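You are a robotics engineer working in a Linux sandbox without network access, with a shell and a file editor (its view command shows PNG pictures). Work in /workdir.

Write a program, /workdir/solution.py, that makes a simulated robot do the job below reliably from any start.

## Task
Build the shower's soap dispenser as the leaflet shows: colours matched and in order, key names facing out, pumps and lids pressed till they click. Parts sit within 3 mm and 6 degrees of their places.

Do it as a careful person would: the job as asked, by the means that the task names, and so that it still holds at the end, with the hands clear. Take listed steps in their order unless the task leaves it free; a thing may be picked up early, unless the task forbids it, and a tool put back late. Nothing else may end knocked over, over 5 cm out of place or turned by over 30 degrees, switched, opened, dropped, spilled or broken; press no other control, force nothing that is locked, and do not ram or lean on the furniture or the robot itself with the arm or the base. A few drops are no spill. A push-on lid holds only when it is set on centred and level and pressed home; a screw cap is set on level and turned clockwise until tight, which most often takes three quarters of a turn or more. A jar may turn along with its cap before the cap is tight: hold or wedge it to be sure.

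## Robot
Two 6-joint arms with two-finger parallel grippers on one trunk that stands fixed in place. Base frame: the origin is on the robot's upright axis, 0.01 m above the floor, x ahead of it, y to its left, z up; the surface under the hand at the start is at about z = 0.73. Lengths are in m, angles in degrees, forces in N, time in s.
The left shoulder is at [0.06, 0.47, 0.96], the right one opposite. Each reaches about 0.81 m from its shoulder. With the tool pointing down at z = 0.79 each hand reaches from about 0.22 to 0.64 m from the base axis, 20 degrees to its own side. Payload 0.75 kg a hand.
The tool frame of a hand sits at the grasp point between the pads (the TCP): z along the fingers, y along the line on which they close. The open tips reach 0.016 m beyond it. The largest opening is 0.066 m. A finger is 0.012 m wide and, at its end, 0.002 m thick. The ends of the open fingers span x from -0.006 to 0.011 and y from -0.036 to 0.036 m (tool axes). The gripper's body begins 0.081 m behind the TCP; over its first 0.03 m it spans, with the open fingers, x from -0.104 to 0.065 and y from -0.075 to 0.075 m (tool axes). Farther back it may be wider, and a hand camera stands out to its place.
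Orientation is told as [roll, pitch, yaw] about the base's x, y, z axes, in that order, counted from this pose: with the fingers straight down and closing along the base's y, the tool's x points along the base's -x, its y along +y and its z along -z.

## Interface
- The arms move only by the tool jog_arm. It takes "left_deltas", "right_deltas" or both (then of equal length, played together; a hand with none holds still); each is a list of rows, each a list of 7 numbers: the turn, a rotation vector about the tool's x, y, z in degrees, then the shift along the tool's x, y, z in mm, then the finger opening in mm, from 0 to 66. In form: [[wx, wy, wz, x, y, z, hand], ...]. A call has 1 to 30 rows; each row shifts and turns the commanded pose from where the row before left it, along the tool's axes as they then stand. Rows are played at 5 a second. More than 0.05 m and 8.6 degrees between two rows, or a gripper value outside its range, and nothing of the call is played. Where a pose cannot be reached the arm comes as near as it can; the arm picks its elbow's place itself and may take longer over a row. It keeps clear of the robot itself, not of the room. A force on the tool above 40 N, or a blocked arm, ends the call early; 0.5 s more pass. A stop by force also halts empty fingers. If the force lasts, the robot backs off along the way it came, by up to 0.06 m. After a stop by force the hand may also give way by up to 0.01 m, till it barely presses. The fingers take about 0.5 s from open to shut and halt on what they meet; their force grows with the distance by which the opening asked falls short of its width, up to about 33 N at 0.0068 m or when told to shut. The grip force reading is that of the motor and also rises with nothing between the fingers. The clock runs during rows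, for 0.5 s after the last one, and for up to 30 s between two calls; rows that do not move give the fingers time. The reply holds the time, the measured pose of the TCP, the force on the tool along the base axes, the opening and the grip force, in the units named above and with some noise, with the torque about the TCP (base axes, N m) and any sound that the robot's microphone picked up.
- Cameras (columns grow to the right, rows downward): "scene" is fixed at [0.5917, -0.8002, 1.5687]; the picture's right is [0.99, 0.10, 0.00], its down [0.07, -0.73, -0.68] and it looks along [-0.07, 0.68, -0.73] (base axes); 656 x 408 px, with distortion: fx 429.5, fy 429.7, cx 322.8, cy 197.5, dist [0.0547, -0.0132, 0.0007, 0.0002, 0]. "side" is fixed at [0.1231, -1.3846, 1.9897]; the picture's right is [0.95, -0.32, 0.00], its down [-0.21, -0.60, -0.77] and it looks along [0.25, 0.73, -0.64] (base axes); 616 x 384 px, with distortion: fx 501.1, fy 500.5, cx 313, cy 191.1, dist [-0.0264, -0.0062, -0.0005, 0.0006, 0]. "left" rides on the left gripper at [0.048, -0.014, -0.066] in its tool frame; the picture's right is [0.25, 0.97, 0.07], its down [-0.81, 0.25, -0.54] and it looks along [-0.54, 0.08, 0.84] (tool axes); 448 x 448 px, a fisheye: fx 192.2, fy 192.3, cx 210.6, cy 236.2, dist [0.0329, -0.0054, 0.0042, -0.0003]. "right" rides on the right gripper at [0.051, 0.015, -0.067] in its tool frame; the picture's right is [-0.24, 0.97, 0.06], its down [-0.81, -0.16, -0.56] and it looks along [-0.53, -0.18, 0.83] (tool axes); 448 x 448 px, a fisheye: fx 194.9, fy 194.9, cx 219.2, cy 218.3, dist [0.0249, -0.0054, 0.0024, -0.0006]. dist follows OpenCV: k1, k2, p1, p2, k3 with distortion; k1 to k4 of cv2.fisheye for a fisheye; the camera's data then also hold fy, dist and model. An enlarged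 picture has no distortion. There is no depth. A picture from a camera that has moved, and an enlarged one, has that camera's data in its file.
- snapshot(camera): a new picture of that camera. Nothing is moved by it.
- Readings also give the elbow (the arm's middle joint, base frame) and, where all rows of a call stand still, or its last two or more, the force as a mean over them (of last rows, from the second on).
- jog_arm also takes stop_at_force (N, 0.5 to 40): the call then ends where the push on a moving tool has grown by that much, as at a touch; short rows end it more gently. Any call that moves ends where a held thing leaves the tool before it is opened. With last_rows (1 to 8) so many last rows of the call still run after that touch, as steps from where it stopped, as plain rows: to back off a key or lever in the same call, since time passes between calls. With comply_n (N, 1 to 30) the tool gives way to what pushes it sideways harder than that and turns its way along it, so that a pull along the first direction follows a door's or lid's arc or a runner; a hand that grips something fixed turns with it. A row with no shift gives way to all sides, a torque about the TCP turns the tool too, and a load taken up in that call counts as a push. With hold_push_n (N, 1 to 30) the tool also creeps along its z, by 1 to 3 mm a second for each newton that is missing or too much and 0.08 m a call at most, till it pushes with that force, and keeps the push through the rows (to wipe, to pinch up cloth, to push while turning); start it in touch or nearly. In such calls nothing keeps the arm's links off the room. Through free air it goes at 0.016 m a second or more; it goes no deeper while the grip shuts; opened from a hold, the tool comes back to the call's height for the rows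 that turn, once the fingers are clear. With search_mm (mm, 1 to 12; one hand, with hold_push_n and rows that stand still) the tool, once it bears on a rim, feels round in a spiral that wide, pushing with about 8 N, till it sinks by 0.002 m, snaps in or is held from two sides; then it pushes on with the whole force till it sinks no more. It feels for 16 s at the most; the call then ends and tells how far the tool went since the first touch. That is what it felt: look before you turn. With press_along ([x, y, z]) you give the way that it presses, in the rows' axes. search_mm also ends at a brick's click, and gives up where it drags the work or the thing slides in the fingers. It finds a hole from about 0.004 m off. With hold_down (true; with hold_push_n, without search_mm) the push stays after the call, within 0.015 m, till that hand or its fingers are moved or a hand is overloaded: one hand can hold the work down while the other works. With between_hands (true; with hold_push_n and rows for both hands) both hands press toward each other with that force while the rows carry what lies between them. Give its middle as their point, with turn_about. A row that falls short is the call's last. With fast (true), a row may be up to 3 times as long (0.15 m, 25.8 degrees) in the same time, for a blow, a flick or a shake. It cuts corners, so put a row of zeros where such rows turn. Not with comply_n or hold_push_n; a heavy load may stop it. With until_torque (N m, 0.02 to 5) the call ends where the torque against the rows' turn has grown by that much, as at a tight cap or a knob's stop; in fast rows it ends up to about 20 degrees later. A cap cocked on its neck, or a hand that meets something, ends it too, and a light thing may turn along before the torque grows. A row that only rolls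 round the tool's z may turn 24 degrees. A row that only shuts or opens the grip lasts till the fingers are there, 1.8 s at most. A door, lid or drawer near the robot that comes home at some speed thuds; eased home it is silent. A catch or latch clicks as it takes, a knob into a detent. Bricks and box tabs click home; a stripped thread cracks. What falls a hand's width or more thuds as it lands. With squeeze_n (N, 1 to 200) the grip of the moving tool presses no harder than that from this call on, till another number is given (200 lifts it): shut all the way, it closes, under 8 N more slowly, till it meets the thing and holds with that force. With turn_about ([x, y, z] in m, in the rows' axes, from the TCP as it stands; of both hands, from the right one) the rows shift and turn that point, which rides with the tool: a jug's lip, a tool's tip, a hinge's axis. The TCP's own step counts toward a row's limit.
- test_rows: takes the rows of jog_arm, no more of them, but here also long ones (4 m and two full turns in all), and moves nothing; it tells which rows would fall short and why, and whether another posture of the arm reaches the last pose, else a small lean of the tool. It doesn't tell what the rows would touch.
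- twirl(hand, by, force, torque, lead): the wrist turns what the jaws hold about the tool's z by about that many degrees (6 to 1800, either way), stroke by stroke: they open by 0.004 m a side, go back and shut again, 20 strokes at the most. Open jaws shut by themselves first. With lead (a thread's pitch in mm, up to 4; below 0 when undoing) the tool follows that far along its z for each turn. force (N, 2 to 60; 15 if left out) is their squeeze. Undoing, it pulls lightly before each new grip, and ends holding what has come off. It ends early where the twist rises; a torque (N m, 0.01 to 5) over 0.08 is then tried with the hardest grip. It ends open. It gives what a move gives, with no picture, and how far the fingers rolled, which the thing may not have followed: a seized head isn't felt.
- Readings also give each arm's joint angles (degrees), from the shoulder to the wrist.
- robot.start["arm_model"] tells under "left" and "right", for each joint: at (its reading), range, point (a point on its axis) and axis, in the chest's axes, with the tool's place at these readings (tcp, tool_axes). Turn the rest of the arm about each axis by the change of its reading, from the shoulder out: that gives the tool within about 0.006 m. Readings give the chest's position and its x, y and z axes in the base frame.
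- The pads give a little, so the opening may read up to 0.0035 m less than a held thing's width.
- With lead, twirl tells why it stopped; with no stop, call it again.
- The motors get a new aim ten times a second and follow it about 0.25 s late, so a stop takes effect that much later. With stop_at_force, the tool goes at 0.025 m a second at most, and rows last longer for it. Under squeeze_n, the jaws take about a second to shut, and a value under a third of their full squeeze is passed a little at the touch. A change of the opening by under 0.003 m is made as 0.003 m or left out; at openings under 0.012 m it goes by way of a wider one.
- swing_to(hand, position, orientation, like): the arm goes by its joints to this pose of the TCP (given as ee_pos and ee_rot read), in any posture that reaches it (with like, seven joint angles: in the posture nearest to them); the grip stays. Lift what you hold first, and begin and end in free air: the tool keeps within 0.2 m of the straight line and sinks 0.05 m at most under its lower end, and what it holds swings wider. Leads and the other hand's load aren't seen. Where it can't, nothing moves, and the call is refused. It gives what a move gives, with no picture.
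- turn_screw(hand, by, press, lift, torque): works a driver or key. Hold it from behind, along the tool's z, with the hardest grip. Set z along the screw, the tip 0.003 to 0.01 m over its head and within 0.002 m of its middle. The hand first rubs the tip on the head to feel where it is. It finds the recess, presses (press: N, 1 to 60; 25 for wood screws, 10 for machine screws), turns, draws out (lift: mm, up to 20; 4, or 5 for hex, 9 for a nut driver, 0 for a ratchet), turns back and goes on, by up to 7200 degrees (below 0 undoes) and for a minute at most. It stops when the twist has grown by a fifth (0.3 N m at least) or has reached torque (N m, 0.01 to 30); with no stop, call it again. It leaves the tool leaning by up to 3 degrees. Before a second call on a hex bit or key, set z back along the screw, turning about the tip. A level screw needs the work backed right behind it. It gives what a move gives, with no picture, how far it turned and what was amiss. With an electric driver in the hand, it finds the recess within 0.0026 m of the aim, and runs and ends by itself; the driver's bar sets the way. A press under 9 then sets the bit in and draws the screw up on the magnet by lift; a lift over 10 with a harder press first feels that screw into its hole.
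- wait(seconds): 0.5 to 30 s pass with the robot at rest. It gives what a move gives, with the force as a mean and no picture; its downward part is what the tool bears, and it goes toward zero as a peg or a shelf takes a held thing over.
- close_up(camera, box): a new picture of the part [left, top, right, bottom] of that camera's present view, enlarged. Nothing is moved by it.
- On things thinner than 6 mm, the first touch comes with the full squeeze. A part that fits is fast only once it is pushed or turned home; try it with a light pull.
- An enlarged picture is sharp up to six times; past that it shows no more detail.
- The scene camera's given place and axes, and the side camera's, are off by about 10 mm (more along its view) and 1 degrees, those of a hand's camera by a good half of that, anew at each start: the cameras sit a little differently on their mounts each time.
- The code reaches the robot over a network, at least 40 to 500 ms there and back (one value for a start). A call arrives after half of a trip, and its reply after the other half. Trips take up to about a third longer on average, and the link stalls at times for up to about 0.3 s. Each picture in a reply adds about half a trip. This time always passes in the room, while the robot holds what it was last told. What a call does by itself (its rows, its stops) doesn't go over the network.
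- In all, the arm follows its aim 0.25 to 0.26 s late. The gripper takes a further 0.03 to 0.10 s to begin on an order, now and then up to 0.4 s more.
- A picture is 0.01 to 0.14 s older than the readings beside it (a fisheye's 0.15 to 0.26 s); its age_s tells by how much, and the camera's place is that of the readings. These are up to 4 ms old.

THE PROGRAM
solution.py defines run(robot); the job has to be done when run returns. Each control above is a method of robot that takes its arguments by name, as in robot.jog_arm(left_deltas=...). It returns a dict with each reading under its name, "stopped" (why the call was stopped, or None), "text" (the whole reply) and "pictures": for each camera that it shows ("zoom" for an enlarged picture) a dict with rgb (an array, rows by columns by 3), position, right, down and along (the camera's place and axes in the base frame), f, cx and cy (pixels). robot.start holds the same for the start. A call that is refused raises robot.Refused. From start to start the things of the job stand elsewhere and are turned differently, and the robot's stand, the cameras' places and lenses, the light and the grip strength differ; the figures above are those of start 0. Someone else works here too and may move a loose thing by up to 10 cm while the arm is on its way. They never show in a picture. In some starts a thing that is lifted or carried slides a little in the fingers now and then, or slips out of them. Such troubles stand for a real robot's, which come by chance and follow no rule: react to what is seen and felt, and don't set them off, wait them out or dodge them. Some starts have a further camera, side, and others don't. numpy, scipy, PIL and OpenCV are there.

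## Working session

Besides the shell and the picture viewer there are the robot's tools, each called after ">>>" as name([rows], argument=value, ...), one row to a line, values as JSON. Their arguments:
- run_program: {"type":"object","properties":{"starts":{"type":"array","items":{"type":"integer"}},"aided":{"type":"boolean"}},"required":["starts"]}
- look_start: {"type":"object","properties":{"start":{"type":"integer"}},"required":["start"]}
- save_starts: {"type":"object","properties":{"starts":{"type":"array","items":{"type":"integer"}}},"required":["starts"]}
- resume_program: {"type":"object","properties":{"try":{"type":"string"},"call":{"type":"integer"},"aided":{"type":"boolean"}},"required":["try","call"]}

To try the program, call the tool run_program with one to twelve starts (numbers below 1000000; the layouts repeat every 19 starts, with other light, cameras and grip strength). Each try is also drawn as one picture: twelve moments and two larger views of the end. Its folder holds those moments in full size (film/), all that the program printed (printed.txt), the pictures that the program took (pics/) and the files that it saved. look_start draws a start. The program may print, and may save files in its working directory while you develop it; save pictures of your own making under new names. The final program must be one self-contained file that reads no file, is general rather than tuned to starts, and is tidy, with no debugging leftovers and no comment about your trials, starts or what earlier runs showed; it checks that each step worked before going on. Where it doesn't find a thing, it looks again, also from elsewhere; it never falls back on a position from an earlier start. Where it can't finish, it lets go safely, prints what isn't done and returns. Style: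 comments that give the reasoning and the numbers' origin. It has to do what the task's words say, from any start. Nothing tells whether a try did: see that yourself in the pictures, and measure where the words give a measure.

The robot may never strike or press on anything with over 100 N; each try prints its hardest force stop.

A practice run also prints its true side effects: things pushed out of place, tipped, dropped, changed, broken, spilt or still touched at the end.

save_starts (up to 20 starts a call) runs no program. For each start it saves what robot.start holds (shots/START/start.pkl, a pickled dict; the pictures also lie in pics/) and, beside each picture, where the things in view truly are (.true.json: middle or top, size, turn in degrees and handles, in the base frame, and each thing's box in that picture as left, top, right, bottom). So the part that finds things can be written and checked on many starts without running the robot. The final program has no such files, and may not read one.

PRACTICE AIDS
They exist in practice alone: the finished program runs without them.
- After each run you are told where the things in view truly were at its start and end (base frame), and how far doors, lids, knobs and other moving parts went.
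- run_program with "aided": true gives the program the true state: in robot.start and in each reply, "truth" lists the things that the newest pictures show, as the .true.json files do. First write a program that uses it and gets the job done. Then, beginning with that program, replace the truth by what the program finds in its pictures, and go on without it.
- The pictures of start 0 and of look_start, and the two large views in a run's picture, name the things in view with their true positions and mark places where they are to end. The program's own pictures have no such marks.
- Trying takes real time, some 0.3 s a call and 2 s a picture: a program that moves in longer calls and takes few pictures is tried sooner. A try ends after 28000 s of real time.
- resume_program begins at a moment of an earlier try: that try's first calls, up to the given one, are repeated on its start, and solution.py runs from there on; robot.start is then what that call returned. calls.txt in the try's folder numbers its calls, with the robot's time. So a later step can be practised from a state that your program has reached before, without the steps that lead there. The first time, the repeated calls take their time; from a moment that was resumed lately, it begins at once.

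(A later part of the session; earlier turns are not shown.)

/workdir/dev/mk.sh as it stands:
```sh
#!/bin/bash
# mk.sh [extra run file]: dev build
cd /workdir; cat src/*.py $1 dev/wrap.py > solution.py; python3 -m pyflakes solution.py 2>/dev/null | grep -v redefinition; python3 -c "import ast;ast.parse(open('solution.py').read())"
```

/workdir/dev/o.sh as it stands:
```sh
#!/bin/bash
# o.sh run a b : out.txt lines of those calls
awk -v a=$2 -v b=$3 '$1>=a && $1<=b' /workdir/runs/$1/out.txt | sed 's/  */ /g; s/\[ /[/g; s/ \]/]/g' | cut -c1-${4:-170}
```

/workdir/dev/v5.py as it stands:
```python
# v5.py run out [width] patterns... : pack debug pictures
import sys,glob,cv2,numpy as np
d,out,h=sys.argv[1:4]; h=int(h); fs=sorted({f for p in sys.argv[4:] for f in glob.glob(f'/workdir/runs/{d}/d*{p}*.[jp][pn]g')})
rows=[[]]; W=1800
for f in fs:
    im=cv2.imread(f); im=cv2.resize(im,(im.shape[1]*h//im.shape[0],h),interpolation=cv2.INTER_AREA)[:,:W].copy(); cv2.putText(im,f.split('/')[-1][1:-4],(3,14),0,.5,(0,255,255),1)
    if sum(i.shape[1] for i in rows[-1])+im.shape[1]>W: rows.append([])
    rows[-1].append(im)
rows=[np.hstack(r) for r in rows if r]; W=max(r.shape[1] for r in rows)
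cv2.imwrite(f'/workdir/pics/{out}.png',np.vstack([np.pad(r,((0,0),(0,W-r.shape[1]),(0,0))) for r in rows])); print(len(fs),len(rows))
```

>>> resume_program(try="030_start126", call=1221, aided=true)

```text
start 126: the program ran to its end; ended at 2381 s after 40 calls; force stops 0; side effects: none; picture: runs/034_start126/film.png
truly, at the start (base frame, m): check valve middle [0.515, -0.041, 0.755], turned -124.0 degrees; green push key middle [0.333, 0.438, 0.761], turned -160.0 degrees; green soap tank middle [0.59, 0.284, 0.787], turned 153.0 degrees; filling strainer middle [0.527, 0.764, 0.76], turned 54.0 degrees; check valve middle [0.364, -0.122, 0.755], turned -118.0 degrees; orange push key middle [0.37, 0.055, 0.761], turned -162.0 degrees; orange soap tank middle [0.34, 0.765, 0.787], turned 142.0 degrees; filling strainer middle [0.493, 0.081, 0.76], turned -71.0 degrees; check valve middle [0.525, -0.171, 0.755], turned -175.0 degrees; purple push key middle [0.395, 0.581, 0.761], turned -4.0 degrees; purple soap tank middle [0.616, 0.386, 0.787], turned 148.0 degrees; filling strainer middle [0.441, -0.04, 0.76], turned 10.0 degrees; lock bar middle [0.309, 0.249, 0.749], turned 79.0 degrees; soap pump middle [0.288, -0.107, 0.761], turned -155.0 degrees; green tank lid middle [0.581, 0.09, 0.756], turned 30.0 degrees; soap pump middle [0.477, 0.499, 0.761], turned -163.0 degrees
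truly, at the end (base frame, m): check valve middle [0.462, 0.368, 0.825], turned -48.0 degrees; green push key middle [0.424, 0.369, 0.8], turned -91.0 degrees; green soap tank middle [0.462, 0.369, 0.855], turned 112.0 degrees; filling strainer middle [0.462, 0.368, 0.897], turned -37.0 degrees; check valve middle [0.458, 0.22, 0.825], turned -99.0 degrees; orange push key middle [0.422, 0.295, 0.8], turned -91.0 degrees; orange soap tank middle [0.46, 0.294, 0.855], turned 31.0 degrees; filling strainer middle [0.459, 0.294, 0.897], turned -44.0 degrees; check valve middle [0.46, 0.294, 0.825], turned -110.0 degrees; purple push key middle [0.42, 0.221, 0.8], turned -91.0 degrees; purple soap tank middle [0.458, 0.22, 0.855], turned 106.0 degrees; filling strainer middle [0.459, 0.219, 0.897], turned 29.0 degrees; lock bar middle [0.513, 0.676, 0.749], turned -172.0 degrees; soap pump middle [0.458, 0.22, 0.798], turned -116.0 degrees; green tank lid middle [0.581, 0.09, 0.756], turned 30.0 degrees; soap pump middle [0.46, 0.294, 0.798], turned -161.0 degrees
Not done, since test over. Steps left: lid, bar.
calls 1261 wall 61 in calls 56 cpu 6 clock 2381 MB 173
```

```bash
cd /workdir && dev/o.sh 034_start126 0 2000 170 | grep -v -E "lower|press" | head -30
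```

```text
1221 plan grey strainer 2.1 moves 1 left grip 35 [0.1 0.]
1230 grey strainer found [0.9 0.7 0. 0.7 -1.3 -1.1] 0.88
1234 grip [-0.8 0.4 -0.4] [-0. -0.6 -0.3 -2. 0.5 0.4] -1.4
1242 caught drift right [-5.2 6.1 3.] 238.12156862745098 111.14117647058825
1242 look [0.3 0.1 -0. 0.5 0.6 46.3] moved [0.1 0. 0.1 -0.6 0. 0.5] [0.82, 0.83] 0.91
1245 look [-0.1 0.1 -0. -0.3 -1.8 25.8] moved [0.2 0.1 -0. -0.5 0. 0.4] [0.84, 0.84] 0.93
1247 over [-0.1 0.1 -0.1 -0.4 0. 11.]
1256 look [-0. -0.1 0. -0.3 0.1 -0.1] moved [0. -0.1 0. -0.7 -0. -0.1] [0.82, 0.82] 0.91
1256 sits grey strainer [-0. -0.1 0. -0.3 0.1 -0.1]
1256 Not done, since test over. Steps left: lid, bar.
1261 calls 1261 wall 61 in calls 56 cpu 6 clock 2381 MB 173
```

```bash
cd /workdir && dev/mk.sh; rm -f runs/0[01]*/log.pkl; df -h . | tail -1
```

```text
/dev/vda        252G   12G   70G  14% /
```

>>> run_program(starts=[139,140,141,142,143,144,145,146,147,148,149])

```text
start 139: the program ran to its end; ended at 2363 s after 1137 calls; force stops 0; side effects: none; picture: runs/035_start139/film.png
truly, at the start (base frame, m): check valve middle [0.323, 0.225, 0.751], turned -108.0 degrees; green push key middle [0.501, -0.363, 0.758], turned 142.0 degrees; green soap tank middle [0.554, 0.189, 0.783], turned 91.0 degrees; filling strainer middle [0.418, 0.105, 0.757], turned 115.0 degrees; check valve middle [0.394, -0.315, 0.751], turned -33.0 degrees; orange push key middle [0.319, -0.483, 0.758], turned 176.0 degrees; orange soap tank middle [0.629, 0.053, 0.783], turned 179.0 degrees; filling strainer middle [0.518, -0.539, 0.757], turned 131.0 degrees; check valve middle [0.404, 0.334, 0.751], turned 42.0 degrees; purple push key middle [0.557, -0.437, 0.758], turned -110.0 degrees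; purple soap tank middle [0.627, -0.076, 0.783], turned 171.0 degrees; filling strainer middle [0.556, 0.371, 0.757], turned -85.0 degrees; lock bar middle [0.37, -0.102, 0.746], turned 90.0 degrees; soap pump middle [0.584, -0.326, 0.758], turned -79.0 degrees; green tank lid middle [0.476, -0.228, 0.753], turned 54.0 degrees; soap pump middle [0.487, -0.484, 0.758], turned -8.0 degrees
truly, at the end (base frame, m): check valve middle [0.509, 0.026, 0.822], turned 122.0 degrees; green push key middle [0.471, 0.027, 0.797], turned -90.0 degrees; green soap tank middle [0.509, 0.026, 0.852], turned 61.0 degrees; filling strainer middle [0.51, -0.048, 0.894], turned 97.0 degrees; check valve middle [0.51, -0.122, 0.822], turned 87.0 degrees; orange push key middle [0.471, -0.048, 0.797], turned -90.0 degrees; orange soap tank middle [0.509, -0.048, 0.852], turned -120.0 degrees; filling strainer middle [0.511, -0.122, 0.894], turned -139.0 degrees; check valve middle [0.51, -0.048, 0.822], turned -69.0 degrees; purple push key middle [0.472, -0.122, 0.797], turned -90.0 degrees; purple soap tank middle [0.51, -0.122, 0.852], turned 173.0 degrees; filling strainer middle [0.51, 0.026, 0.894], turned 155.0 degrees; lock bar middle [0.509, -0.048, 0.923], turned 90.0 degrees; soap pump middle [0.509, -0.048, 0.795], turned -39.0 degrees; green tank lid middle [0.509, 0.026, 0.901], turned 14.0 degrees; soap pump middle [0.51, -0.122, 0.795], turned 150.0 degrees
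! Setback: the grey pump is not where it was 290
Done: the dispenser is built.
calls 1137 wall 2179 in calls 1518 cpu 219 clock 2363 MB 278

start 140: the program ran to its end; ended at 2255 s after 1203 calls; force stops 0; side effects: none; picture: runs/035_start140/film.png
truly, at the start (base frame, m): check valve middle [0.345, 0.15, 0.758], turned 109.0 degrees; green push key middle [0.371, 0.034, 0.765], turned -70.0 degrees; green soap tank middle [0.535, 0.282, 0.79], turned -22.0 degrees; filling strainer middle [0.579, -0.152, 0.764], turned -21.0 degrees; check valve middle [0.302, -0.247, 0.758], turned -33.0 degrees; orange push key middle [0.631, 0.268, 0.765], turned -3.0 degrees; orange soap tank middle [0.536, 0.589, 0.79], turned -3.0 degrees; filling strainer middle [0.446, 0.475, 0.764], turned 149.0 degrees; check valve middle [0.345, 0.447, 0.758], turned 18.0 degrees; purple push key middle [0.515, -0.127, 0.765], turned -84.0 degrees; purple soap tank middle [0.715, 0.567, 0.79], turned -11.0 degrees; filling strainer middle [0.418, 0.073, 0.764], turned -65.0 degrees; lock bar middle [0.289, 0.216, 0.753], turned 82.0 degrees; soap pump middle [0.717, 0.411, 0.765], turned 135.0 degrees; green tank lid middle [0.325, -0.165, 0.76], turned -108.0 degrees; soap pump middle [0.532, 0.393, 0.765], turned -65.0 degrees
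truly, at the end (base frame, m): check valve middle [0.45, 0.23, 0.829], turned 126.0 degrees; green push key middle [0.417, 0.307, 0.804], turned -94.0 degrees; green soap tank middle [0.455, 0.305, 0.86], turned -65.0 degrees; filling strainer middle [0.447, 0.155, 0.901], turned 25.0 degrees; check valve middle [0.446, 0.155, 0.829], turned -30.0 degrees; orange push key middle [0.412, 0.232, 0.804], turned -94.0 degrees; orange soap tank middle [0.451, 0.23, 0.86], turned -76.0 degrees; filling strainer middle [0.451, 0.231, 0.901], turned 107.0 degrees; check valve middle [0.455, 0.305, 0.829], turned -35.0 degrees; purple push key middle [0.408, 0.157, 0.804], turned -93.0 degrees; purple soap tank middle [0.446, 0.155, 0.86], turned -84.0 degrees; filling strainer middle [0.455, 0.304, 0.901], turned -8.0 degrees; lock bar middle [0.45, 0.229, 0.931], turned 87.0 degrees; soap pump middle [0.45, 0.23, 0.802], turned -179.0 degrees; green tank lid middle [0.455, 0.305, 0.909], turned -93.0 degrees; soap pump middle [0.455, 0.304, 0.802], turned -143.0 degrees
Done: the dispenser is built.
calls 1203 wall 2041 in calls 1481 cpu 200 clock 2254 MB 277

start 141: the program ran to its end; ended at 2588 s after 1215 calls; force stops 0; side effects: none; picture: runs/035_start141/film.png
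truly, at the start (base frame, m): check valve middle [0.501, 0.177, 0.755], turned 99.0 degrees; green push key middle [0.572, -0.269, 0.762], turned 65.0 degrees; green soap tank middle [0.677, 0.023, 0.789], turned 98.0 degrees; filling strainer middle [0.623, -0.164, 0.761], turned -169.0 degrees; check valve middle [0.423, -0.089, 0.755], turned 77.0 degrees; orange push key middle [0.412, -0.279, 0.762], turned -61.0 degrees; orange soap tank middle [0.558, 0.48, 0.789], turned -177.0 degrees; filling strainer middle [0.379, 0.358, 0.761], turned -163.0 degrees; check valve middle [0.519, -0.367, 0.755], turned 75.0 degrees; purple push key middle [0.663, 0.183, 0.762], turned -86.0 degrees; purple soap tank middle [0.599, 0.294, 0.789], turned -174.0 degrees; filling strainer middle [0.692, -0.207, 0.761], turned 90.0 degrees; lock bar middle [0.376, 0.157, 0.749], turned -85.0 degrees; soap pump middle [0.679, -0.077, 0.762], turned -19.0 degrees; green tank lid middle [0.501, 0.433, 0.757], turned 148.0 degrees; soap pump middle [0.532, -0.542, 0.762], turned -168.0 degrees
truly, at the end (base frame, m): check valve middle [0.547, 0.07, 0.83], turned 104.0 degrees; green push key middle [0.507, 0.073, 0.803], turned -95.0 degrees; green soap tank middle [0.547, 0.07, 0.862], turned 141.0 degrees; filling strainer middle [0.535, -0.088, 0.907], turned -153.0 degrees; check valve middle [0.541, -0.009, 0.83], turned 23.0 degrees; orange push key middle [0.501, -0.006, 0.803], turned -95.0 degrees; orange soap tank middle [0.542, -0.009, 0.862], turned -122.0 degrees; filling strainer middle [0.547, 0.07, 0.907], turned 32.0 degrees; check valve middle [0.535, -0.088, 0.83], turned -11.0 degrees; purple push key middle [0.495, -0.085, 0.803], turned -94.0 degrees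; purple soap tank middle [0.535, -0.088, 0.862], turned -158.0 degrees; filling strainer middle [0.542, -0.008, 0.907], turned 105.0 degrees; lock bar middle [0.541, -0.009, 0.937], turned -94.0 degrees; soap pump middle [0.535, -0.088, 0.802], turned -165.0 degrees; green tank lid middle [0.547, 0.07, 0.914], turned 144.0 degrees; soap pump middle [0.547, 0.07, 0.802], turned -147.0 degrees
! Setback: the grey pump is not where it was 330
! Setback: the right arm was stopped: out of reach 1139
Done: the dispenser is built.
calls 1215 wall 2290 in calls 1627 cpu 226 clock 2588 MB 281

start 142: the program ran to its end; ended at 2184 s after 1061 calls; force stops 0; side effects: none; picture: runs/035_start142/film.png
truly, at the start (base frame, m): check valve middle [0.555, -0.181, 0.75], turned -29.0 degrees; green push key middle [0.449, 0.326, 0.757], turned 133.0 degrees; green soap tank middle [0.651, 0.248, 0.784], turned 129.0 degrees; filling strainer middle [0.55, -0.459, 0.756], turned 35.0 degrees; check valve middle [0.472, 0.392, 0.75], turned 41.0 degrees; orange push key middle [0.485, -0.246, 0.757], turned 137.0 degrees; orange soap tank middle [0.592, -0.042, 0.784], turned -45.0 degrees; filling strainer middle [0.621, -0.303, 0.756], turned 1.0 degrees; check valve middle [0.413, -0.292, 0.75], turned -4.0 degrees; purple push key middle [0.529, -0.31, 0.757], turned -20.0 degrees; purple soap tank middle [0.685, 0.364, 0.784], turned 95.0 degrees; filling strainer middle [0.54, 0.468, 0.756], turned 60.0 degrees; lock bar middle [0.384, -0.081, 0.745], turned -112.0 degrees; soap pump middle [0.609, 0.031, 0.757], turned 121.0 degrees; green tank lid middle [0.494, 0.209, 0.752], turned 55.0 degrees; soap pump middle [0.476, -0.43, 0.757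], turned 145.0 degrees
truly, at the end (base frame, m): check valve middle [0.511, -0.022, 0.824], turned -67.0 degrees; green push key middle [0.483, 0.06, 0.798], turned -99.0 degrees; green soap tank middle [0.523, 0.054, 0.855], turned 81.0 degrees; filling strainer middle [0.499, -0.098, 0.899], turned 86.0 degrees; check valve middle [0.523, 0.054, 0.824], turned 122.0 degrees; orange push key middle [0.472, -0.016, 0.798], turned -99.0 degrees; orange soap tank middle [0.51, -0.022, 0.855], turned -34.0 degrees; filling strainer middle [0.51, -0.022, 0.899], turned 53.0 degrees; check valve middle [0.499, -0.099, 0.824], turned 98.0 degrees; purple push key middle [0.46, -0.093, 0.798], turned -99.0 degrees; purple soap tank middle [0.499, -0.098, 0.855], turned 57.0 degrees; filling strainer middle [0.523, 0.055, 0.899], turned 111.0 degrees; lock bar middle [0.511, -0.022, 0.929], turned -99.0 degrees; soap pump middle [0.499, -0.099, 0.796], turned -158.0 degrees; green tank lid middle [0.523, 0.054, 0.906], turned -3.0 degrees; soap pump middle [0.522, 0.054, 0.796], turned -149.0 degrees
! Setback: the grey pump is not where it was 318
Done: the dispenser is built.
calls 1061 wall 2094 in calls 1402 cpu 223 clock 2184 MB 278

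start 143: the program ran to its end; ended at 2548 s after 1126 calls; force stops 0; side effects: none; picture: runs/035_start143/film.png
truly, at the start (base frame, m): check valve middle [0.579, 0.067, 0.748], turned -127.0 degrees; green push key middle [0.689, 0.678, 0.754], turned -6.0 degrees; green soap tank middle [0.631, 0.348, 0.781], turned -104.0 degrees; filling strainer middle [0.641, 0.262, 0.754], turned -105.0 degrees; check valve middle [0.417, 0.045, 0.748], turned 90.0 degrees; orange push key middle [0.436, 0.39, 0.754], turned -122.0 degrees; orange soap tank middle [0.425, 0.701, 0.781], turned 13.0 degrees; filling strainer middle [0.352, 0.431, 0.754], turned -33.0 degrees; check valve middle [0.305, 0.041, 0.748], turned -17.0 degrees; purple push key middle [0.568, 0.687, 0.754], turned 15.0 degrees; purple soap tank middle [0.53, 0.52, 0.781], turned -12.0 degrees; filling strainer middle [0.482, 0.016, 0.754], turned -36.0 degrees; lock bar middle [0.352, 0.246, 0.742], turned -96.0 degrees; soap pump middle [0.468, -0.091, 0.754], turned -57.0 degrees; green tank lid middle [0.448, 0.53, 0.75], turned 76.0 degrees; soap pump middle [0.612, 0.129, 0.754], turned -103.0 degrees
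truly, at the end (base frame, m): check valve middle [0.473, 0.149, 0.82], turned -115.0 degrees; green push key middle [0.454, 0.305, 0.794], turned -98.0 degrees; green soap tank middle [0.493, 0.301, 0.851], turned -163.0 degrees; filling strainer middle [0.473, 0.148, 0.894], turned -122.0 degrees; check valve middle [0.483, 0.225, 0.82], turned 62.0 degrees; orange push key middle [0.444, 0.229, 0.794], turned -97.0 degrees; orange soap tank middle [0.483, 0.225, 0.851], turned -80.0 degrees; filling strainer middle [0.493, 0.301, 0.894], turned -61.0 degrees; check valve middle [0.493, 0.301, 0.82], turned -25.0 degrees; purple push key middle [0.434, 0.154, 0.794], turned -98.0 degrees; purple soap tank middle [0.473, 0.149, 0.851], turned -90.0 degrees; filling strainer middle [0.483, 0.225, 0.894], turned -14.0 degrees; lock bar middle [0.483, 0.224, 0.924], turned -98.0 degrees; soap pump middle [0.493, 0.3, 0.793], turned -156.0 degrees; green tank lid middle [0.493, 0.301, 0.902], turned 8.0 degrees; soap pump middle [0.483, 0.225, 0.793], turned -156.0 degrees
! Setback: the grey pump is not where it was 219
Done: the dispenser is built.
calls 1126 wall 2241 in calls 1561 cpu 233 clock 2548 MB 297

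start 144: the program ran to its end; ended at 2189 s after 1040 calls; force stops 0; side effects: none; picture: runs/035_start144/film.png
truly, at the start (base frame, m): check valve middle [0.473, -0.017, 0.753], turned 161.0 degrees; green push key middle [0.47, 0.687, 0.759], turned -66.0 degrees; green soap tank middle [0.632, 0.697, 0.786], turned -68.0 degrees; filling strainer middle [0.344, 0.202, 0.759], turned 113.0 degrees; check valve middle [0.384, 0.077, 0.753], turned 89.0 degrees; orange push key middle [0.522, 0.465, 0.759], turned -150.0 degrees; orange soap tank middle [0.252, 0.672, 0.786], turned 151.0 degrees; filling strainer middle [0.36, -0.272, 0.759], turned 48.0 degrees; check valve middle [0.29, -0.163, 0.753], turned 86.0 degrees; purple push key middle [0.62, 0.057, 0.759], turned -150.0 degrees; purple soap tank middle [0.638, 0.452, 0.786], turned 48.0 degrees; filling strainer middle [0.45, 0.548, 0.759], turned -117.0 degrees; lock bar middle [0.6, 0.27, 0.747], turned 104.0 degrees; soap pump middle [0.35, 0.116, 0.759], turned 33.0 degrees; green tank lid middle [0.349, 0.46, 0.755], turned 87.0 degrees; soap pump middle [0.589, 0.612, 0.759], turned -55.0 degrees
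truly, at the end (base frame, m): check valve middle [0.457, 0.187, 0.826], turned 173.0 degrees; green push key middle [0.413, 0.339, 0.8], turned -88.0 degrees; green soap tank middle [0.452, 0.34, 0.857], turned -146.0 degrees; filling strainer middle [0.457, 0.187, 0.9], turned 106.0 degrees; check valve middle [0.454, 0.263, 0.826], turned 111.0 degrees; orange push key middle [0.415, 0.262, 0.8], turned -88.0 degrees; orange soap tank middle [0.455, 0.263, 0.857], turned 54.0 degrees; filling strainer middle [0.452, 0.339, 0.9], turned 84.0 degrees; purple push key middle [0.418, 0.185, 0.8], turned -88.0 degrees; purple soap tank middle [0.457, 0.187, 0.857], turned 1.0 degrees; filling strainer middle [0.456, 0.264, 0.9], turned -156.0 degrees; lock bar middle [0.454, 0.264, 0.93], turned 92.0 degrees; soap pump middle [0.457, 0.187, 0.798], turned 172.0 degrees; green tank lid middle [0.452, 0.34, 0.907], turned 139.0 degrees; soap pump middle [0.455, 0.264, 0.798], turned -147.0 degrees; orange tank lid middle [0.455, 0.263, 0.907], turned 92.0 degrees
Done: the dispenser is built.
calls 1040 wall 2048 in calls 1408 cpu 210 clock 2189 MB 288

start 145: the program ran to its end; ended at 2584 s after 1207 calls; force stops 0; side effects: none; picture: runs/035_start145/film.png
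truly, at the start (base frame, m): check valve middle [0.515, -0.041, 0.755], turned -124.0 degrees; green push key middle [0.333, 0.438, 0.761], turned -160.0 degrees; green soap tank middle [0.59, 0.284, 0.787], turned 153.0 degrees; filling strainer middle [0.527, 0.764, 0.76], turned 54.0 degrees; check valve middle [0.364, -0.122, 0.755], turned -118.0 degrees; orange push key middle [0.37, 0.055, 0.761], turned -162.0 degrees; orange soap tank middle [0.34, 0.765, 0.787], turned 142.0 degrees; filling strainer middle [0.493, 0.081, 0.76], turned -71.0 degrees; check valve middle [0.525, -0.171, 0.755], turned -175.0 degrees; purple push key middle [0.395, 0.581, 0.761], turned -4.0 degrees; purple soap tank middle [0.616, 0.386, 0.787], turned 148.0 degrees; filling strainer middle [0.441, -0.04, 0.76], turned 10.0 degrees; lock bar middle [0.309, 0.249, 0.749], turned 79.0 degrees; soap pump middle [0.288, -0.107, 0.761], turned -155.0 degrees; green tank lid middle [0.581, 0.09, 0.756], turned 30.0 degrees; soap pump middle [0.477, 0.499, 0.761], turned -163.0 degrees
truly, at the end (base frame, m): check valve middle [0.458, 0.22, 0.825], turned -146.0 degrees; green push key middle [0.333, 0.438, 0.761], turned -160.0 degrees; green soap tank middle [0.59, 0.284, 0.787], turned 153.0 degrees; filling strainer middle [0.527, 0.764, 0.76], turned 54.0 degrees; check valve middle [0.462, 0.368, 0.825], turned -29.0 degrees; orange push key middle [0.37, 0.055, 0.761], turned -162.0 degrees; orange soap tank middle [0.34, 0.765, 0.787], turned 142.0 degrees; filling strainer middle [0.493, 0.081, 0.76], turned -71.0 degrees; check valve middle [0.459, 0.294, 0.825], turned -90.0 degrees; purple push key middle [0.395, 0.581, 0.761], turned -4.0 degrees; purple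 soap tank middle [0.616, 0.386, 0.787], turned 148.0 degrees; filling strainer middle [0.441, -0.04, 0.76], turned 10.0 degrees; lock bar middle [0.309, 0.249, 0.749], turned 79.0 degrees; soap pump middle [0.46, 0.294, 0.798], turned -9.0 degrees; green tank lid middle [0.581, 0.09, 0.756], turned 30.0 degrees; soap pump middle [0.462, 0.368, 0.798], turned -151.0 degrees
! Setback: the left arm was stopped: stopped in row 5 (left hand): the held thing left the tool; the commanded pose is now the measured one 482
! Setback: the blue valve has slipped out of the fingers 483
! Setback: no further valve is to be seen 718
! Setback: no further valve is to be seen 787
! Setback: no further valve is to be seen 854
! Setback: no further valve is to be seen 925
! Setback: no further valve is to be seen 995
! Setback: no further valve is to be seen 1067
! Setback: no further valve is to be seen 1136
! Setback: no further valve is to be seen 1207
Not done, since no further valve is to be seen. Steps left: valve, key, tank, strainer, lid, bar.
calls 1207 wall 2122 in calls 1449 cpu 229 clock 2583 MB 278

start 146: the program ran to its end; ended at 2515 s after 1164 calls; force stops 0; side effects: none; picture: runs/035_start146/film.png
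truly, at the start (base frame, m): check valve middle [0.562, 0.359, 0.756], turned 14.0 degrees; green push key middle [0.678, 0.34, 0.762], turned 110.0 degrees; green soap tank middle [0.603, 0.274, 0.789], turned 96.0 degrees; filling strainer middle [0.57, -0.209, 0.762], turned 119.0 degrees; check valve middle [0.431, -0.06, 0.756], turned 25.0 degrees; orange push key middle [0.322, -0.181, 0.762], turned 77.0 degrees; orange soap tank middle [0.39, 0.496, 0.789], turned 37.0 degrees; filling strainer middle [0.612, 0.18, 0.762], turned -84.0 degrees; check valve middle [0.547, -0.099, 0.756], turned 150.0 degrees; purple push key middle [0.357, 0.695, 0.762], turned 148.0 degrees; purple soap tank middle [0.546, 0.441, 0.789], turned 55.0 degrees; filling strainer middle [0.621, 0.553, 0.762], turned 45.0 degrees; lock bar middle [0.342, 0.195, 0.75], turned 77.0 degrees; soap pump middle [0.356, -0.109, 0.762], turned -92.0 degrees; green tank lid middle [0.72, 0.487, 0.758], turned 168.0 degrees; soap pump middle [0.583, 0.052, 0.762], turned 90.0 degrees
truly, at the end (base frame, m): green push key middle [0.444, 0.304, 0.804], turned -94.0 degrees; green soap tank middle [0.484, 0.301, 0.862], turned 54.0 degrees; orange push key middle [0.439, 0.225, 0.804], turned -94.0 degrees; orange soap tank middle [0.479, 0.223, 0.862], turned -18.0 degrees; purple push key middle [0.434, 0.147, 0.804], turned -94.0 degrees; purple soap tank middle [0.474, 0.145, 0.862], turned -9.0 degrees; lock bar middle [0.479, 0.223, 0.936], turned 86.0 degrees; soap pump middle [0.484, 0.301, 0.802], turned -143.0 degrees; green tank lid middle [0.484, 0.301, 0.913], turned 105.0 degrees; soap pump middle [0.479, 0.223, 0.802], turned -155.0 degrees; orange tank lid middle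 [0.479, 0.223, 0.913], turned -23.0 degrees; soap pump middle [0.474, 0.144, 0.802], turned -14.0 degrees; purple tank lid middle [0.474, 0.145, 0.913], turned -42.0 degrees
! Setback: the left arm was stopped: stopped in row 8 (left hand): the held thing left the tool; the commanded pose is now the measured one 1103
! Setback: the grey bar has slipped out of the fingers 1104
Done: the dispenser is built.
calls 1164 wall 2275 in calls 1563 cpu 254 clock 2515 MB 277

start 147: the program ran to its end; ended at 2470 s after 1104 calls; force stops 0; side effects: none; picture: runs/035_start147/film.png
truly, at the start (base frame, m): check valve middle [0.474, -0.131, 0.744], turned 83.0 degrees; green push key middle [0.264, 0.394, 0.751], turned -113.0 degrees; green soap tank middle [0.618, 0.543, 0.779], turned -91.0 degrees; filling strainer middle [0.501, -0.295, 0.751], turned 0.0 degrees; check valve middle [0.386, 0.055, 0.744], turned 26.0 degrees; orange push key middle [0.59, 0.338, 0.751], turned 119.0 degrees; orange soap tank middle [0.43, 0.645, 0.779], turned -21.0 degrees; filling strainer middle [0.558, -0.113, 0.751], turned 10.0 degrees; check valve middle [0.547, 0.158, 0.744], turned 55.0 degrees; purple push key middle [0.565, 0.452, 0.751], turned -111.0 degrees; purple soap tank middle [0.385, 0.419, 0.779], turned 49.0 degrees; filling strainer middle [0.353, -0.113, 0.751], turned 168.0 degrees; lock bar middle [0.256, 0.165, 0.738], turned -81.0 degrees; soap pump middle [0.58, 0.061, 0.751], turned -20.0 degrees; green tank lid middle [0.476, -0.04, 0.746], turned 89.0 degrees; soap pump middle [0.349, 0.287, 0.751], turned -134.0 degrees
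truly, at the end (base frame, m): check valve middle [0.464, 0.068, 0.82], turned 118.0 degrees; green push key middle [0.407, 0.222, 0.793], turned -84.0 degrees; green soap tank middle [0.446, 0.226, 0.852], turned -165.0 degrees; filling strainer middle [0.463, 0.068, 0.897], turned -94.0 degrees; check valve middle [0.447, 0.226, 0.82], turned 152.0 degrees; orange push key middle [0.415, 0.143, 0.793], turned -84.0 degrees; orange soap tank middle [0.455, 0.148, 0.852], turned -93.0 degrees; filling strainer middle [0.456, 0.148, 0.897], turned -1.0 degrees; check valve middle [0.455, 0.147, 0.82], turned 72.0 degrees; purple push key middle [0.424, 0.064, 0.793], turned -84.0 degrees; purple soap tank middle [0.464, 0.068, 0.852], turned -4.0 degrees; filling strainer middle [0.447, 0.227, 0.897], turned -127.0 degrees; lock bar middle [0.455, 0.148, 0.928], turned -84.0 degrees; soap pump middle [0.447, 0.226, 0.791], turned -164.0 degrees; green tank lid middle [0.446, 0.226, 0.904], turned 103.0 degrees; soap pump middle [0.464, 0.068, 0.791], turned 175.0 degrees
! Setback: the grey pump is not where it was 316
Done: the dispenser is built.
calls 1104 wall 2143 in calls 1565 cpu 200 clock 2470 MB 280

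start 148: the program ran to its end; ended at 2399 s after 1143 calls; force stops 0; side effects: none; picture: runs/035_start148/film.png
truly, at the start (base frame, m): check valve middle [0.274, -0.142, 0.762], turned -172.0 degrees; green push key middle [0.606, 0.531, 0.769], turned -71.0 degrees; green soap tank middle [0.583, 0.655, 0.795], turned 113.0 degrees; filling strainer middle [0.628, 0.151, 0.768], turned -109.0 degrees; check valve middle [0.649, 0.387, 0.762], turned -89.0 degrees; orange push key middle [0.462, -0.019, 0.769], turned -126.0 degrees; orange soap tank middle [0.624, 0.282, 0.795], turned -33.0 degrees; filling strainer middle [0.37, -0.006, 0.768], turned 177.0 degrees; check valve middle [0.57, 0.237, 0.762], turned 156.0 degrees; purple push key middle [0.557, -0.103, 0.769], turned 70.0 degrees; purple soap tank middle [0.392, 0.71, 0.795], turned 161.0 degrees; filling strainer middle [0.44, 0.558, 0.768], turned 31.0 degrees; lock bar middle [0.321, 0.265, 0.756], turned 88.0 degrees; soap pump middle [0.308, 0.073, 0.769], turned -125.0 degrees; green tank lid middle [0.621, 0.055, 0.764], turned -69.0 degrees; soap pump middle [0.531, -0.163, 0.769], turned 172.0 degrees
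truly, at the end (base frame, m): check valve middle [0.465, 0.137, 0.834], turned -138.0 degrees; green push key middle [0.439, 0.291, 0.808], turned -95.0 degrees; green soap tank middle [0.477, 0.288, 0.865], turned 28.0 degrees; filling strainer middle [0.472, 0.212, 0.907], turned -114.0 degrees; check valve middle [0.478, 0.288, 0.834], turned -45.0 degrees; orange push key middle [0.433, 0.215, 0.808], turned -95.0 degrees; orange soap tank middle [0.471, 0.213, 0.865], turned -73.0 degrees; filling strainer middle [0.465, 0.138, 0.907], turned -168.0 degrees; check valve middle [0.472, 0.213, 0.834], turned 133.0 degrees; purple push key middle [0.427, 0.14, 0.808], turned -94.0 degrees; purple soap tank middle [0.466, 0.137, 0.865], turned 64.0 degrees; filling strainer middle [0.477, 0.289, 0.907], turned -34.0 degrees; lock bar middle [0.471, 0.213, 0.936], turned 85.0 degrees; soap pump middle [0.478, 0.288, 0.807], turned -136.0 degrees; green tank lid middle [0.477, 0.288, 0.914], turned 4.0 degrees; soap pump middle [0.471, 0.212, 0.807], turned 146.0 degrees
Done: the dispenser is built.
calls 1143 wall 2161 in calls 1532 cpu 206 clock 2398 MB 275

start 149: the program ran to its end; ended at 2253 s after 1132 calls; force stops 0; side effects: none; picture: runs/035_start149/film.png
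truly, at the start (base frame, m): check valve middle [0.38, -0.435, 0.756], turned 80.0 degrees; green push key middle [0.664, 0.226, 0.763], turned -16.0 degrees; green soap tank middle [0.713, 0.117, 0.789], turned 150.0 degrees; filling strainer middle [0.622, -0.05, 0.762], turned 22.0 degrees; check valve middle [0.317, -0.16, 0.756], turned -111.0 degrees; orange push key middle [0.635, 0.331, 0.763], turned 123.0 degrees; orange soap tank middle [0.489, 0.285, 0.789], turned -21.0 degrees; filling strainer middle [0.48, 0.602, 0.762], turned -173.0 degrees; check valve middle [0.517, -0.318, 0.756], turned -157.0 degrees; purple push key middle [0.61, 0.142, 0.763], turned -164.0 degrees; purple soap tank middle [0.764, 0.276, 0.789], turned -121.0 degrees; filling strainer middle [0.549, -0.135, 0.762], turned 4.0 degrees; lock bar middle [0.353, 0.18, 0.75], turned 67.0 degrees; soap pump middle [0.552, 0.061, 0.763], turned -98.0 degrees; green tank lid middle [0.467, -0.273, 0.758], turned -73.0 degrees; soap pump middle [0.375, -0.283, 0.763], turned 95.0 degrees
truly, at the end (base frame, m): check valve middle [0.46, -0.015, 0.83], turned -123.0 degrees; green push key middle [0.457, 0.146, 0.804], turned -104.0 degrees; green soap tank middle [0.496, 0.138, 0.862], turned -134.0 degrees; filling strainer middle [0.478, 0.062, 0.905], turned 39.0 degrees; check valve middle [0.496, 0.137, 0.83], turned -33.0 degrees; orange push key middle [0.439, 0.07, 0.804], turned -103.0 degrees; orange soap tank middle [0.477, 0.062, 0.862], turned -74.0 degrees; filling strainer middle [0.496, 0.138, 0.905], turned 94.0 degrees; purple push key middle [0.421, -0.006, 0.804], turned -104.0 degrees; purple soap tank middle [0.46, -0.015, 0.862], turned 176.0 degrees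; filling strainer middle [0.46, -0.015, 0.905], turned 41.0 degrees; lock bar middle [0.478, 0.061, 0.936], turned -103.0 degrees; soap pump middle [0.496, 0.137, 0.802], turned -138.0 degrees; green tank lid middle [0.496, 0.138, 0.913], turned 5.0 degrees; soap pump middle [0.46, -0.015, 0.802], turned 156.0 degrees; orange tank lid middle [0.477, 0.062, 0.913], turned -179.0 degrees
Done: the dispenser is built.
calls 1132 wall 2134 in calls 1458 cpu 222 clock 2253 MB 290
```

```bash
cd /workdir; dev/o.sh 035_start145 440 800 190 | head -50; ls runs/035_start145/state_* | tr '\n' ' '; python3 dev/v5.py 035_start145 a1 400 '04[7-9]?_' '05??_' '06??_' '07??_'
```

```text
440 lower [-0.1 -0.5 -0. 1.3 0.1 7.4] [-0.4 1.4 9.5]
447 over [0.1 0.1 0. -1.6 0.1 9.2]
448 lower [0.1 0.2 0.4 -0.7 -0.4 3.4] [-0.2 -0.9 3.2]
449 lower [-0.1 0.2 0.1 -0.4 -0.7 -0.] [-1.8 1.6 6.2]
454 look [0.1 -0.1 -0. -0.3 -0.2 -0.1] moved [0.1 -0.1 0. -0.4 -0.1 -0.1] [0.76, 0.78] 0.9
454 sits blue valve [0.1 -0.1 -0. -0.3 -0.2 -0.1]
454 plan blue valve 2.9 moves 1 left grip 33 [0.4 0.5]
464 blue valve found [-0.2 -0.1 -0. 0.2 0.2 2.6] 0.82
471 grip [1.2 0. 1.] [-0. -0.4 0.1 1.2 -0.3 1.1] -1.2
480 look [2.6 0.3 0. 3.3 2.7 43.7] moved [-0.5 2.3 0.5 1. 3.2 0.8] [0.17, 0.33] 0.91
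480 best fit blue valve [0.32 0.75 0.75 0.77 0.75 0.77 0.76] [-3.5 -1.3 -7.1 -1.9 -3.6 -3.9]
481 TEXT stopped in row 5 (left hand): the held thing left the tool; the commanded pose is now the measured one
482 ! Setback: the left arm was stopped: stopped in row 5 (left hand): the held thing left the tool; the commanded pose is now the measured one 482
483 ! Setback: the blue valve has slipped out of the fingers 483
502 best fit blue valve [0.59 0.54 0.51 0.57 0.55 0.47 0.48] [-1.5 0.8 1.3 0.1 -0. 0.6]
504 best fit blue valve [0.44 0.34 0.44 0.36 0.37 0.27 0.] [77. 3.2 5.3 -87.8 48.5 -11.1]
579 plan blue valve 4.1 moves 2 right grip 35 [0. 0.]
585 blue valve found [-0.1 -0.1 -0. -0.7 0.8 2.2] 0.87
588 grip [-0.4 0.4 -0.9] [-0. -0.3 0. -0.8 -0. -1.2] -1.6
595 best fit blue valve [0.79 0.77 0.77 0.79 0.75 0.76 0.75] [-0.3 -0.8 0. 0.3 1.3 -0.9]
597 lower [0. -0. 0. 0.4 1.3 3.1] [-0.6 -0.3 8.]
598 lower [0.3 -0.5 -0. 1.6 1.7 2.8] [-1.4 -0.2 10.3]
602 plan blue valve 2.0 moves 1 left grip 0 [0. 0.]
611 blue valve found [-0.1 0.1 0. -0.8 -1.2 -0.] 0.88
616 grip [0.2 -0.6 0.5] [-0.1 0.2 0. -0. -0.4 0.5] -1.6
624 look [-0.5 5.6 -0. -0.9 -1.2 43.5] moved [5.2 -2.3 0.1 -0.4 0.2 1.5] [0.8, 0.6] 0.9
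628 look [0.5 -5.7 0. 1.7 0.5 13.2] moved [-0.3 0.2 0. -0.8 -0.1 2.] [0.75, 0.84] 0.92
635 over [-0. -0.2 -0. 0. 0.3 11.1]
636 lower [0.3 0.1 -0.1 0.4 0.5 4.5] [-1.1 0. 2.7]
637 lower [0.1 -0.2 -0.1 0.4 0.5 3.] [0.2 0.4 1.8]
638 lower [0. 0.2 -0.2 -0.4 0.4 0.2] [-0.5 -1.3 8.4]
643 look [-0. -0.6 0. 0. 0.5 0.1] moved [0.6 -0. 0. -0.5 -0.1 0.1] [0.82, 0.73] 0.89
643 sits blue valve [-0. -0.6 0. 0. 0.5 0.1]
718 ! Setback: no further valve is to be seen 718
787 ! Setback: no further valve is to be seen 787
runs/035_start145/state_1067.z runs/035_start145/state_1136.z runs/035_start145/state_1207.z runs/035_start145/state_161.z runs/035_start145/state_212.z runs/035_start145/state_325.z runs/035_start145/state_405.z runs/035_start145/state_454.z runs/035_start145/state_482.z runs/035_start145/state_483.z runs/035_start145/state_643.z runs/035_start145/state_718.z runs/035_start145/state_787.z runs/035_start145/state_854.z runs/035_start145/state_925.z runs/035_start145/state_995.z 11 5
```

```bash
cd /workdir && dev/o.sh 035_start141 1105 1215 190 | head -70; dev/o.sh 035_start146 1080 1170 190 | grep -v lower
```

```text
1109 look [0.1 0.3 -0. -0.3 -1.4 45.6] moved [-0.3 -0.1 0.2 -0.2 0.3 -0.4] [0.85, 0.84] 0.9
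1112 look [-0.3 0. -0. 0.3 -0.3 28.7] moved [-0.3 -0. 0.1 -0.2 0.3 -0.4] [0.86, 0.85] 0.93
1115 over [-0. 0.2 -0.1 0.3 0.2 14.]
1116 lower [0.2 0.1 -0.1 -0.3 0.5 6.8] [9.6 7.7 0.3]
1117 lower [0.1 -0.3 0. 0.2 0.5 1.1] [-3.6 -3.6 4.4]
1118 lower [0.8 -0.5 0.1 1.2 2.5 1.2] [-0.5 -0.4 8.7]
1119 press 10 [5.4 4.8 15.4] [-0.1 0.4 0.2] held
1120 TEXT heard: snap
1120 press 13 [-3.6 -2.7 17.5] [0.2 0.3 -0.3] heard: snap held
1126 look [-0.1 0.2 0. 0.2 -0.4 0.1] moved [-0. 0.2 0. -0.3 -0.1 0.1] [0.87, 0.9] 0.95
1126 sits purple lid [-0.1 0.2 0. 0.2 -0.4 0.1]
1126 plan grey bar 5.9 moves 1 right grip 67 [1.8 2.1]
1135 grey bar found [-0.1 -0.2 0.1 11. -1.1 -0.6] 0.79
1139 ! Setback: the right arm was stopped: out of reach 1139
1139 plan grey bar 7.3 moves 2 left grip 71 [0.1 0.4]
1148 grey bar found [0.7 -0.3 -0.2 -3.7 2.1 3.8] 0.74
1152 grip [0.4 -0.2 0.6] [0.1 0. 0.1 0.4 -0.1 0.3] 0.9
1158 best fit grey bar [0.67 0.67 0.7 0.7 0.69 0.71 0.72] [-7.6 0.3 0.1 -2.1 -1.4 -1.1]
1160 lower [-0.3 0.7 0.1 -2.5 -1. 3.2] [-1.1 -0.1 7.6]
1164 plan grey bar 4.1 moves 1 right grip 4 [0.6 1.5]
1174 grey bar found [-0.5 -0.1 0. -9.7 -0.2 -5.5] 0.83
1178 grip [0.2 -0.3 -0.] [0.2 -0.2 0.1 0.3 -0.4 -0.4] 1.0
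1187 look [1.7 0.5 0.2 -2.4 -0. 42.1] moved [1.1 0.1 1.1 0.1 -0.4 -0.5] [0.68, 0.62] 0.78
1187 best fit grey bar [0.72 0.71 0.71 0.71 0.72 0.51 0.71] [-0. -0.2 0.5 0. -0.8 -0.3]
1190 look [-0.4 0.4 -0.5 -0.1 1.7 22.] moved [-0.8 -0.2 -0.2 0.5 -0.4 -0.2] [0.67, 0.64] 0.8
1190 best fit grey bar [0.72 0.7 0.71 0.72 0.46 0.71 0.71] [0.4 -0.2 0.4 0. -0.6 -0.4]
1194 over [-0. 0.2 0.2 0.4 -0. 20.4]
1195 lower [-0.2 -0. -0. 0.2 -1.2 15.7] [12.4 8.5 1.5]
1196 lower [-0.7 -0.4 -0.2 0.3 -1.2 15.2] [13.9 11.4 0.3]
1200 over [-0. 0.1 -0.4 0.1 0. 21.4]
1201 lower [-0.3 -0.2 -0.1 0.1 -1.3 14.2] [2.1 1.2 1.3]
1202 lower [-0.2 -0. -0. -0.1 -1.2 13.] [-9.8 -7.7 -3.8]
1203 lower [-0.4 -0.2 -0. 0.4 -1.1 1.] [11.3 7.8 -1.1]
1204 lower [-0.3 -0.2 0. 0.2 -1. 0.1] [-0.7 -1.2 0.7]
1209 look [-1.1 0.1 -0.3 0. -0.3 -0.3] moved [-0.1 -1.1 -0.3 0.1 0. -0.3] [0.58, 0.81] 0.78
1209 sits grey bar [-1.1 0.1 -0.3 0. -0.3 -0.3]
1209 Done: the dispenser is built.
1215 calls 1215 wall 2290 in calls 1627 cpu 226 clock 2588 MB 281
1081 press 10 [4.8 -2.6 15.5] [0.1 -0.5 0.7] held
1082 TEXT heard: snap
1082 press 13 [1.6 -0.9 16.8] [-0.6 -0. -0.1] heard: snap held
1088 look [0.1 0.3 -0. 0.3 0.3 0.1] moved [-0. 0.3 0. 0.2 -0.2 0.1] [0.92, 0.88] 0.94
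1088 sits orange lid [0.1 0.3 -0. 0.3 0.3 0.1]
1088 plan grey bar 2.2 moves 1 left grip 1 [0.1 0.1]
1097 grey bar found [0.3 -0.1 0. -0.3 -0.2 0.2] 0.76
1101 grip [0.8 -0.2 0.5] [0.1 0.1 -0.1 1.1 -0.1 0.5] 0.9
1102 TEXT stopped in row 8 (left hand): the held thing left the tool; the commanded pose is now the measured one
1103 ! Setback: the left arm was stopped: stopped in row 8 (left hand): the held thing left the tool; the commanded pose is now the measured one 1103
1104 ! Setback: the grey bar has slipped out of the fingers 1104
1123 identify grey 0.98 [0.337 0.173 0.741] ['left', 'scene'] [(0.78, 'bar', 0, 78), (0.76, 'bar', 0, 77), (0.73, 'bar', 0, 78), (0.58, 'bar', 0, 76), (0.57, 'bar', 90, 77), (0.57, 'bar', 90
1123 plan grey bar 2.2 moves 1 left grip 1 [0.1 0.1]
1129 grey bar found [0.4 -0.1 -0. -0.8 -0.3 -0.3] 0.77
1133 grip [0.5 -0.5 1.1] [-0.2 -0.1 -0.1 0.6 -0.4 1.2] 0.9
1141 look [1.4 0.8 0.1 0.7 -0.2 43.7] moved [1.1 -0.6 0.4 0.5 -0.3 2.2] [0.71, 0.71] 0.83
1144 look [-1.4 0.1 0. 0.3 0.6 23.3] moved [-0.1 -0.5 0.1 0.4 -0.4 2.4] [0.77, 0.74] 0.86
1150 over [0. -0.1 0. 0.2 -0.4 20.5]
1158 look [-0.3 -0.4 0.6 0.4 -1.4 -1.] moved [0.4 -0.3 0.6 1.4 0.2 -1.] [0.74, 0.78] 0.83
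1158 sits grey bar [-0.3 -0.4 0.6 0.4 -1.4 -1.]
1158 Done: the dispenser is built.
1164 calls 1164 wall 2275 in calls 1563 cpu 254 clock 2515 MB 277
```

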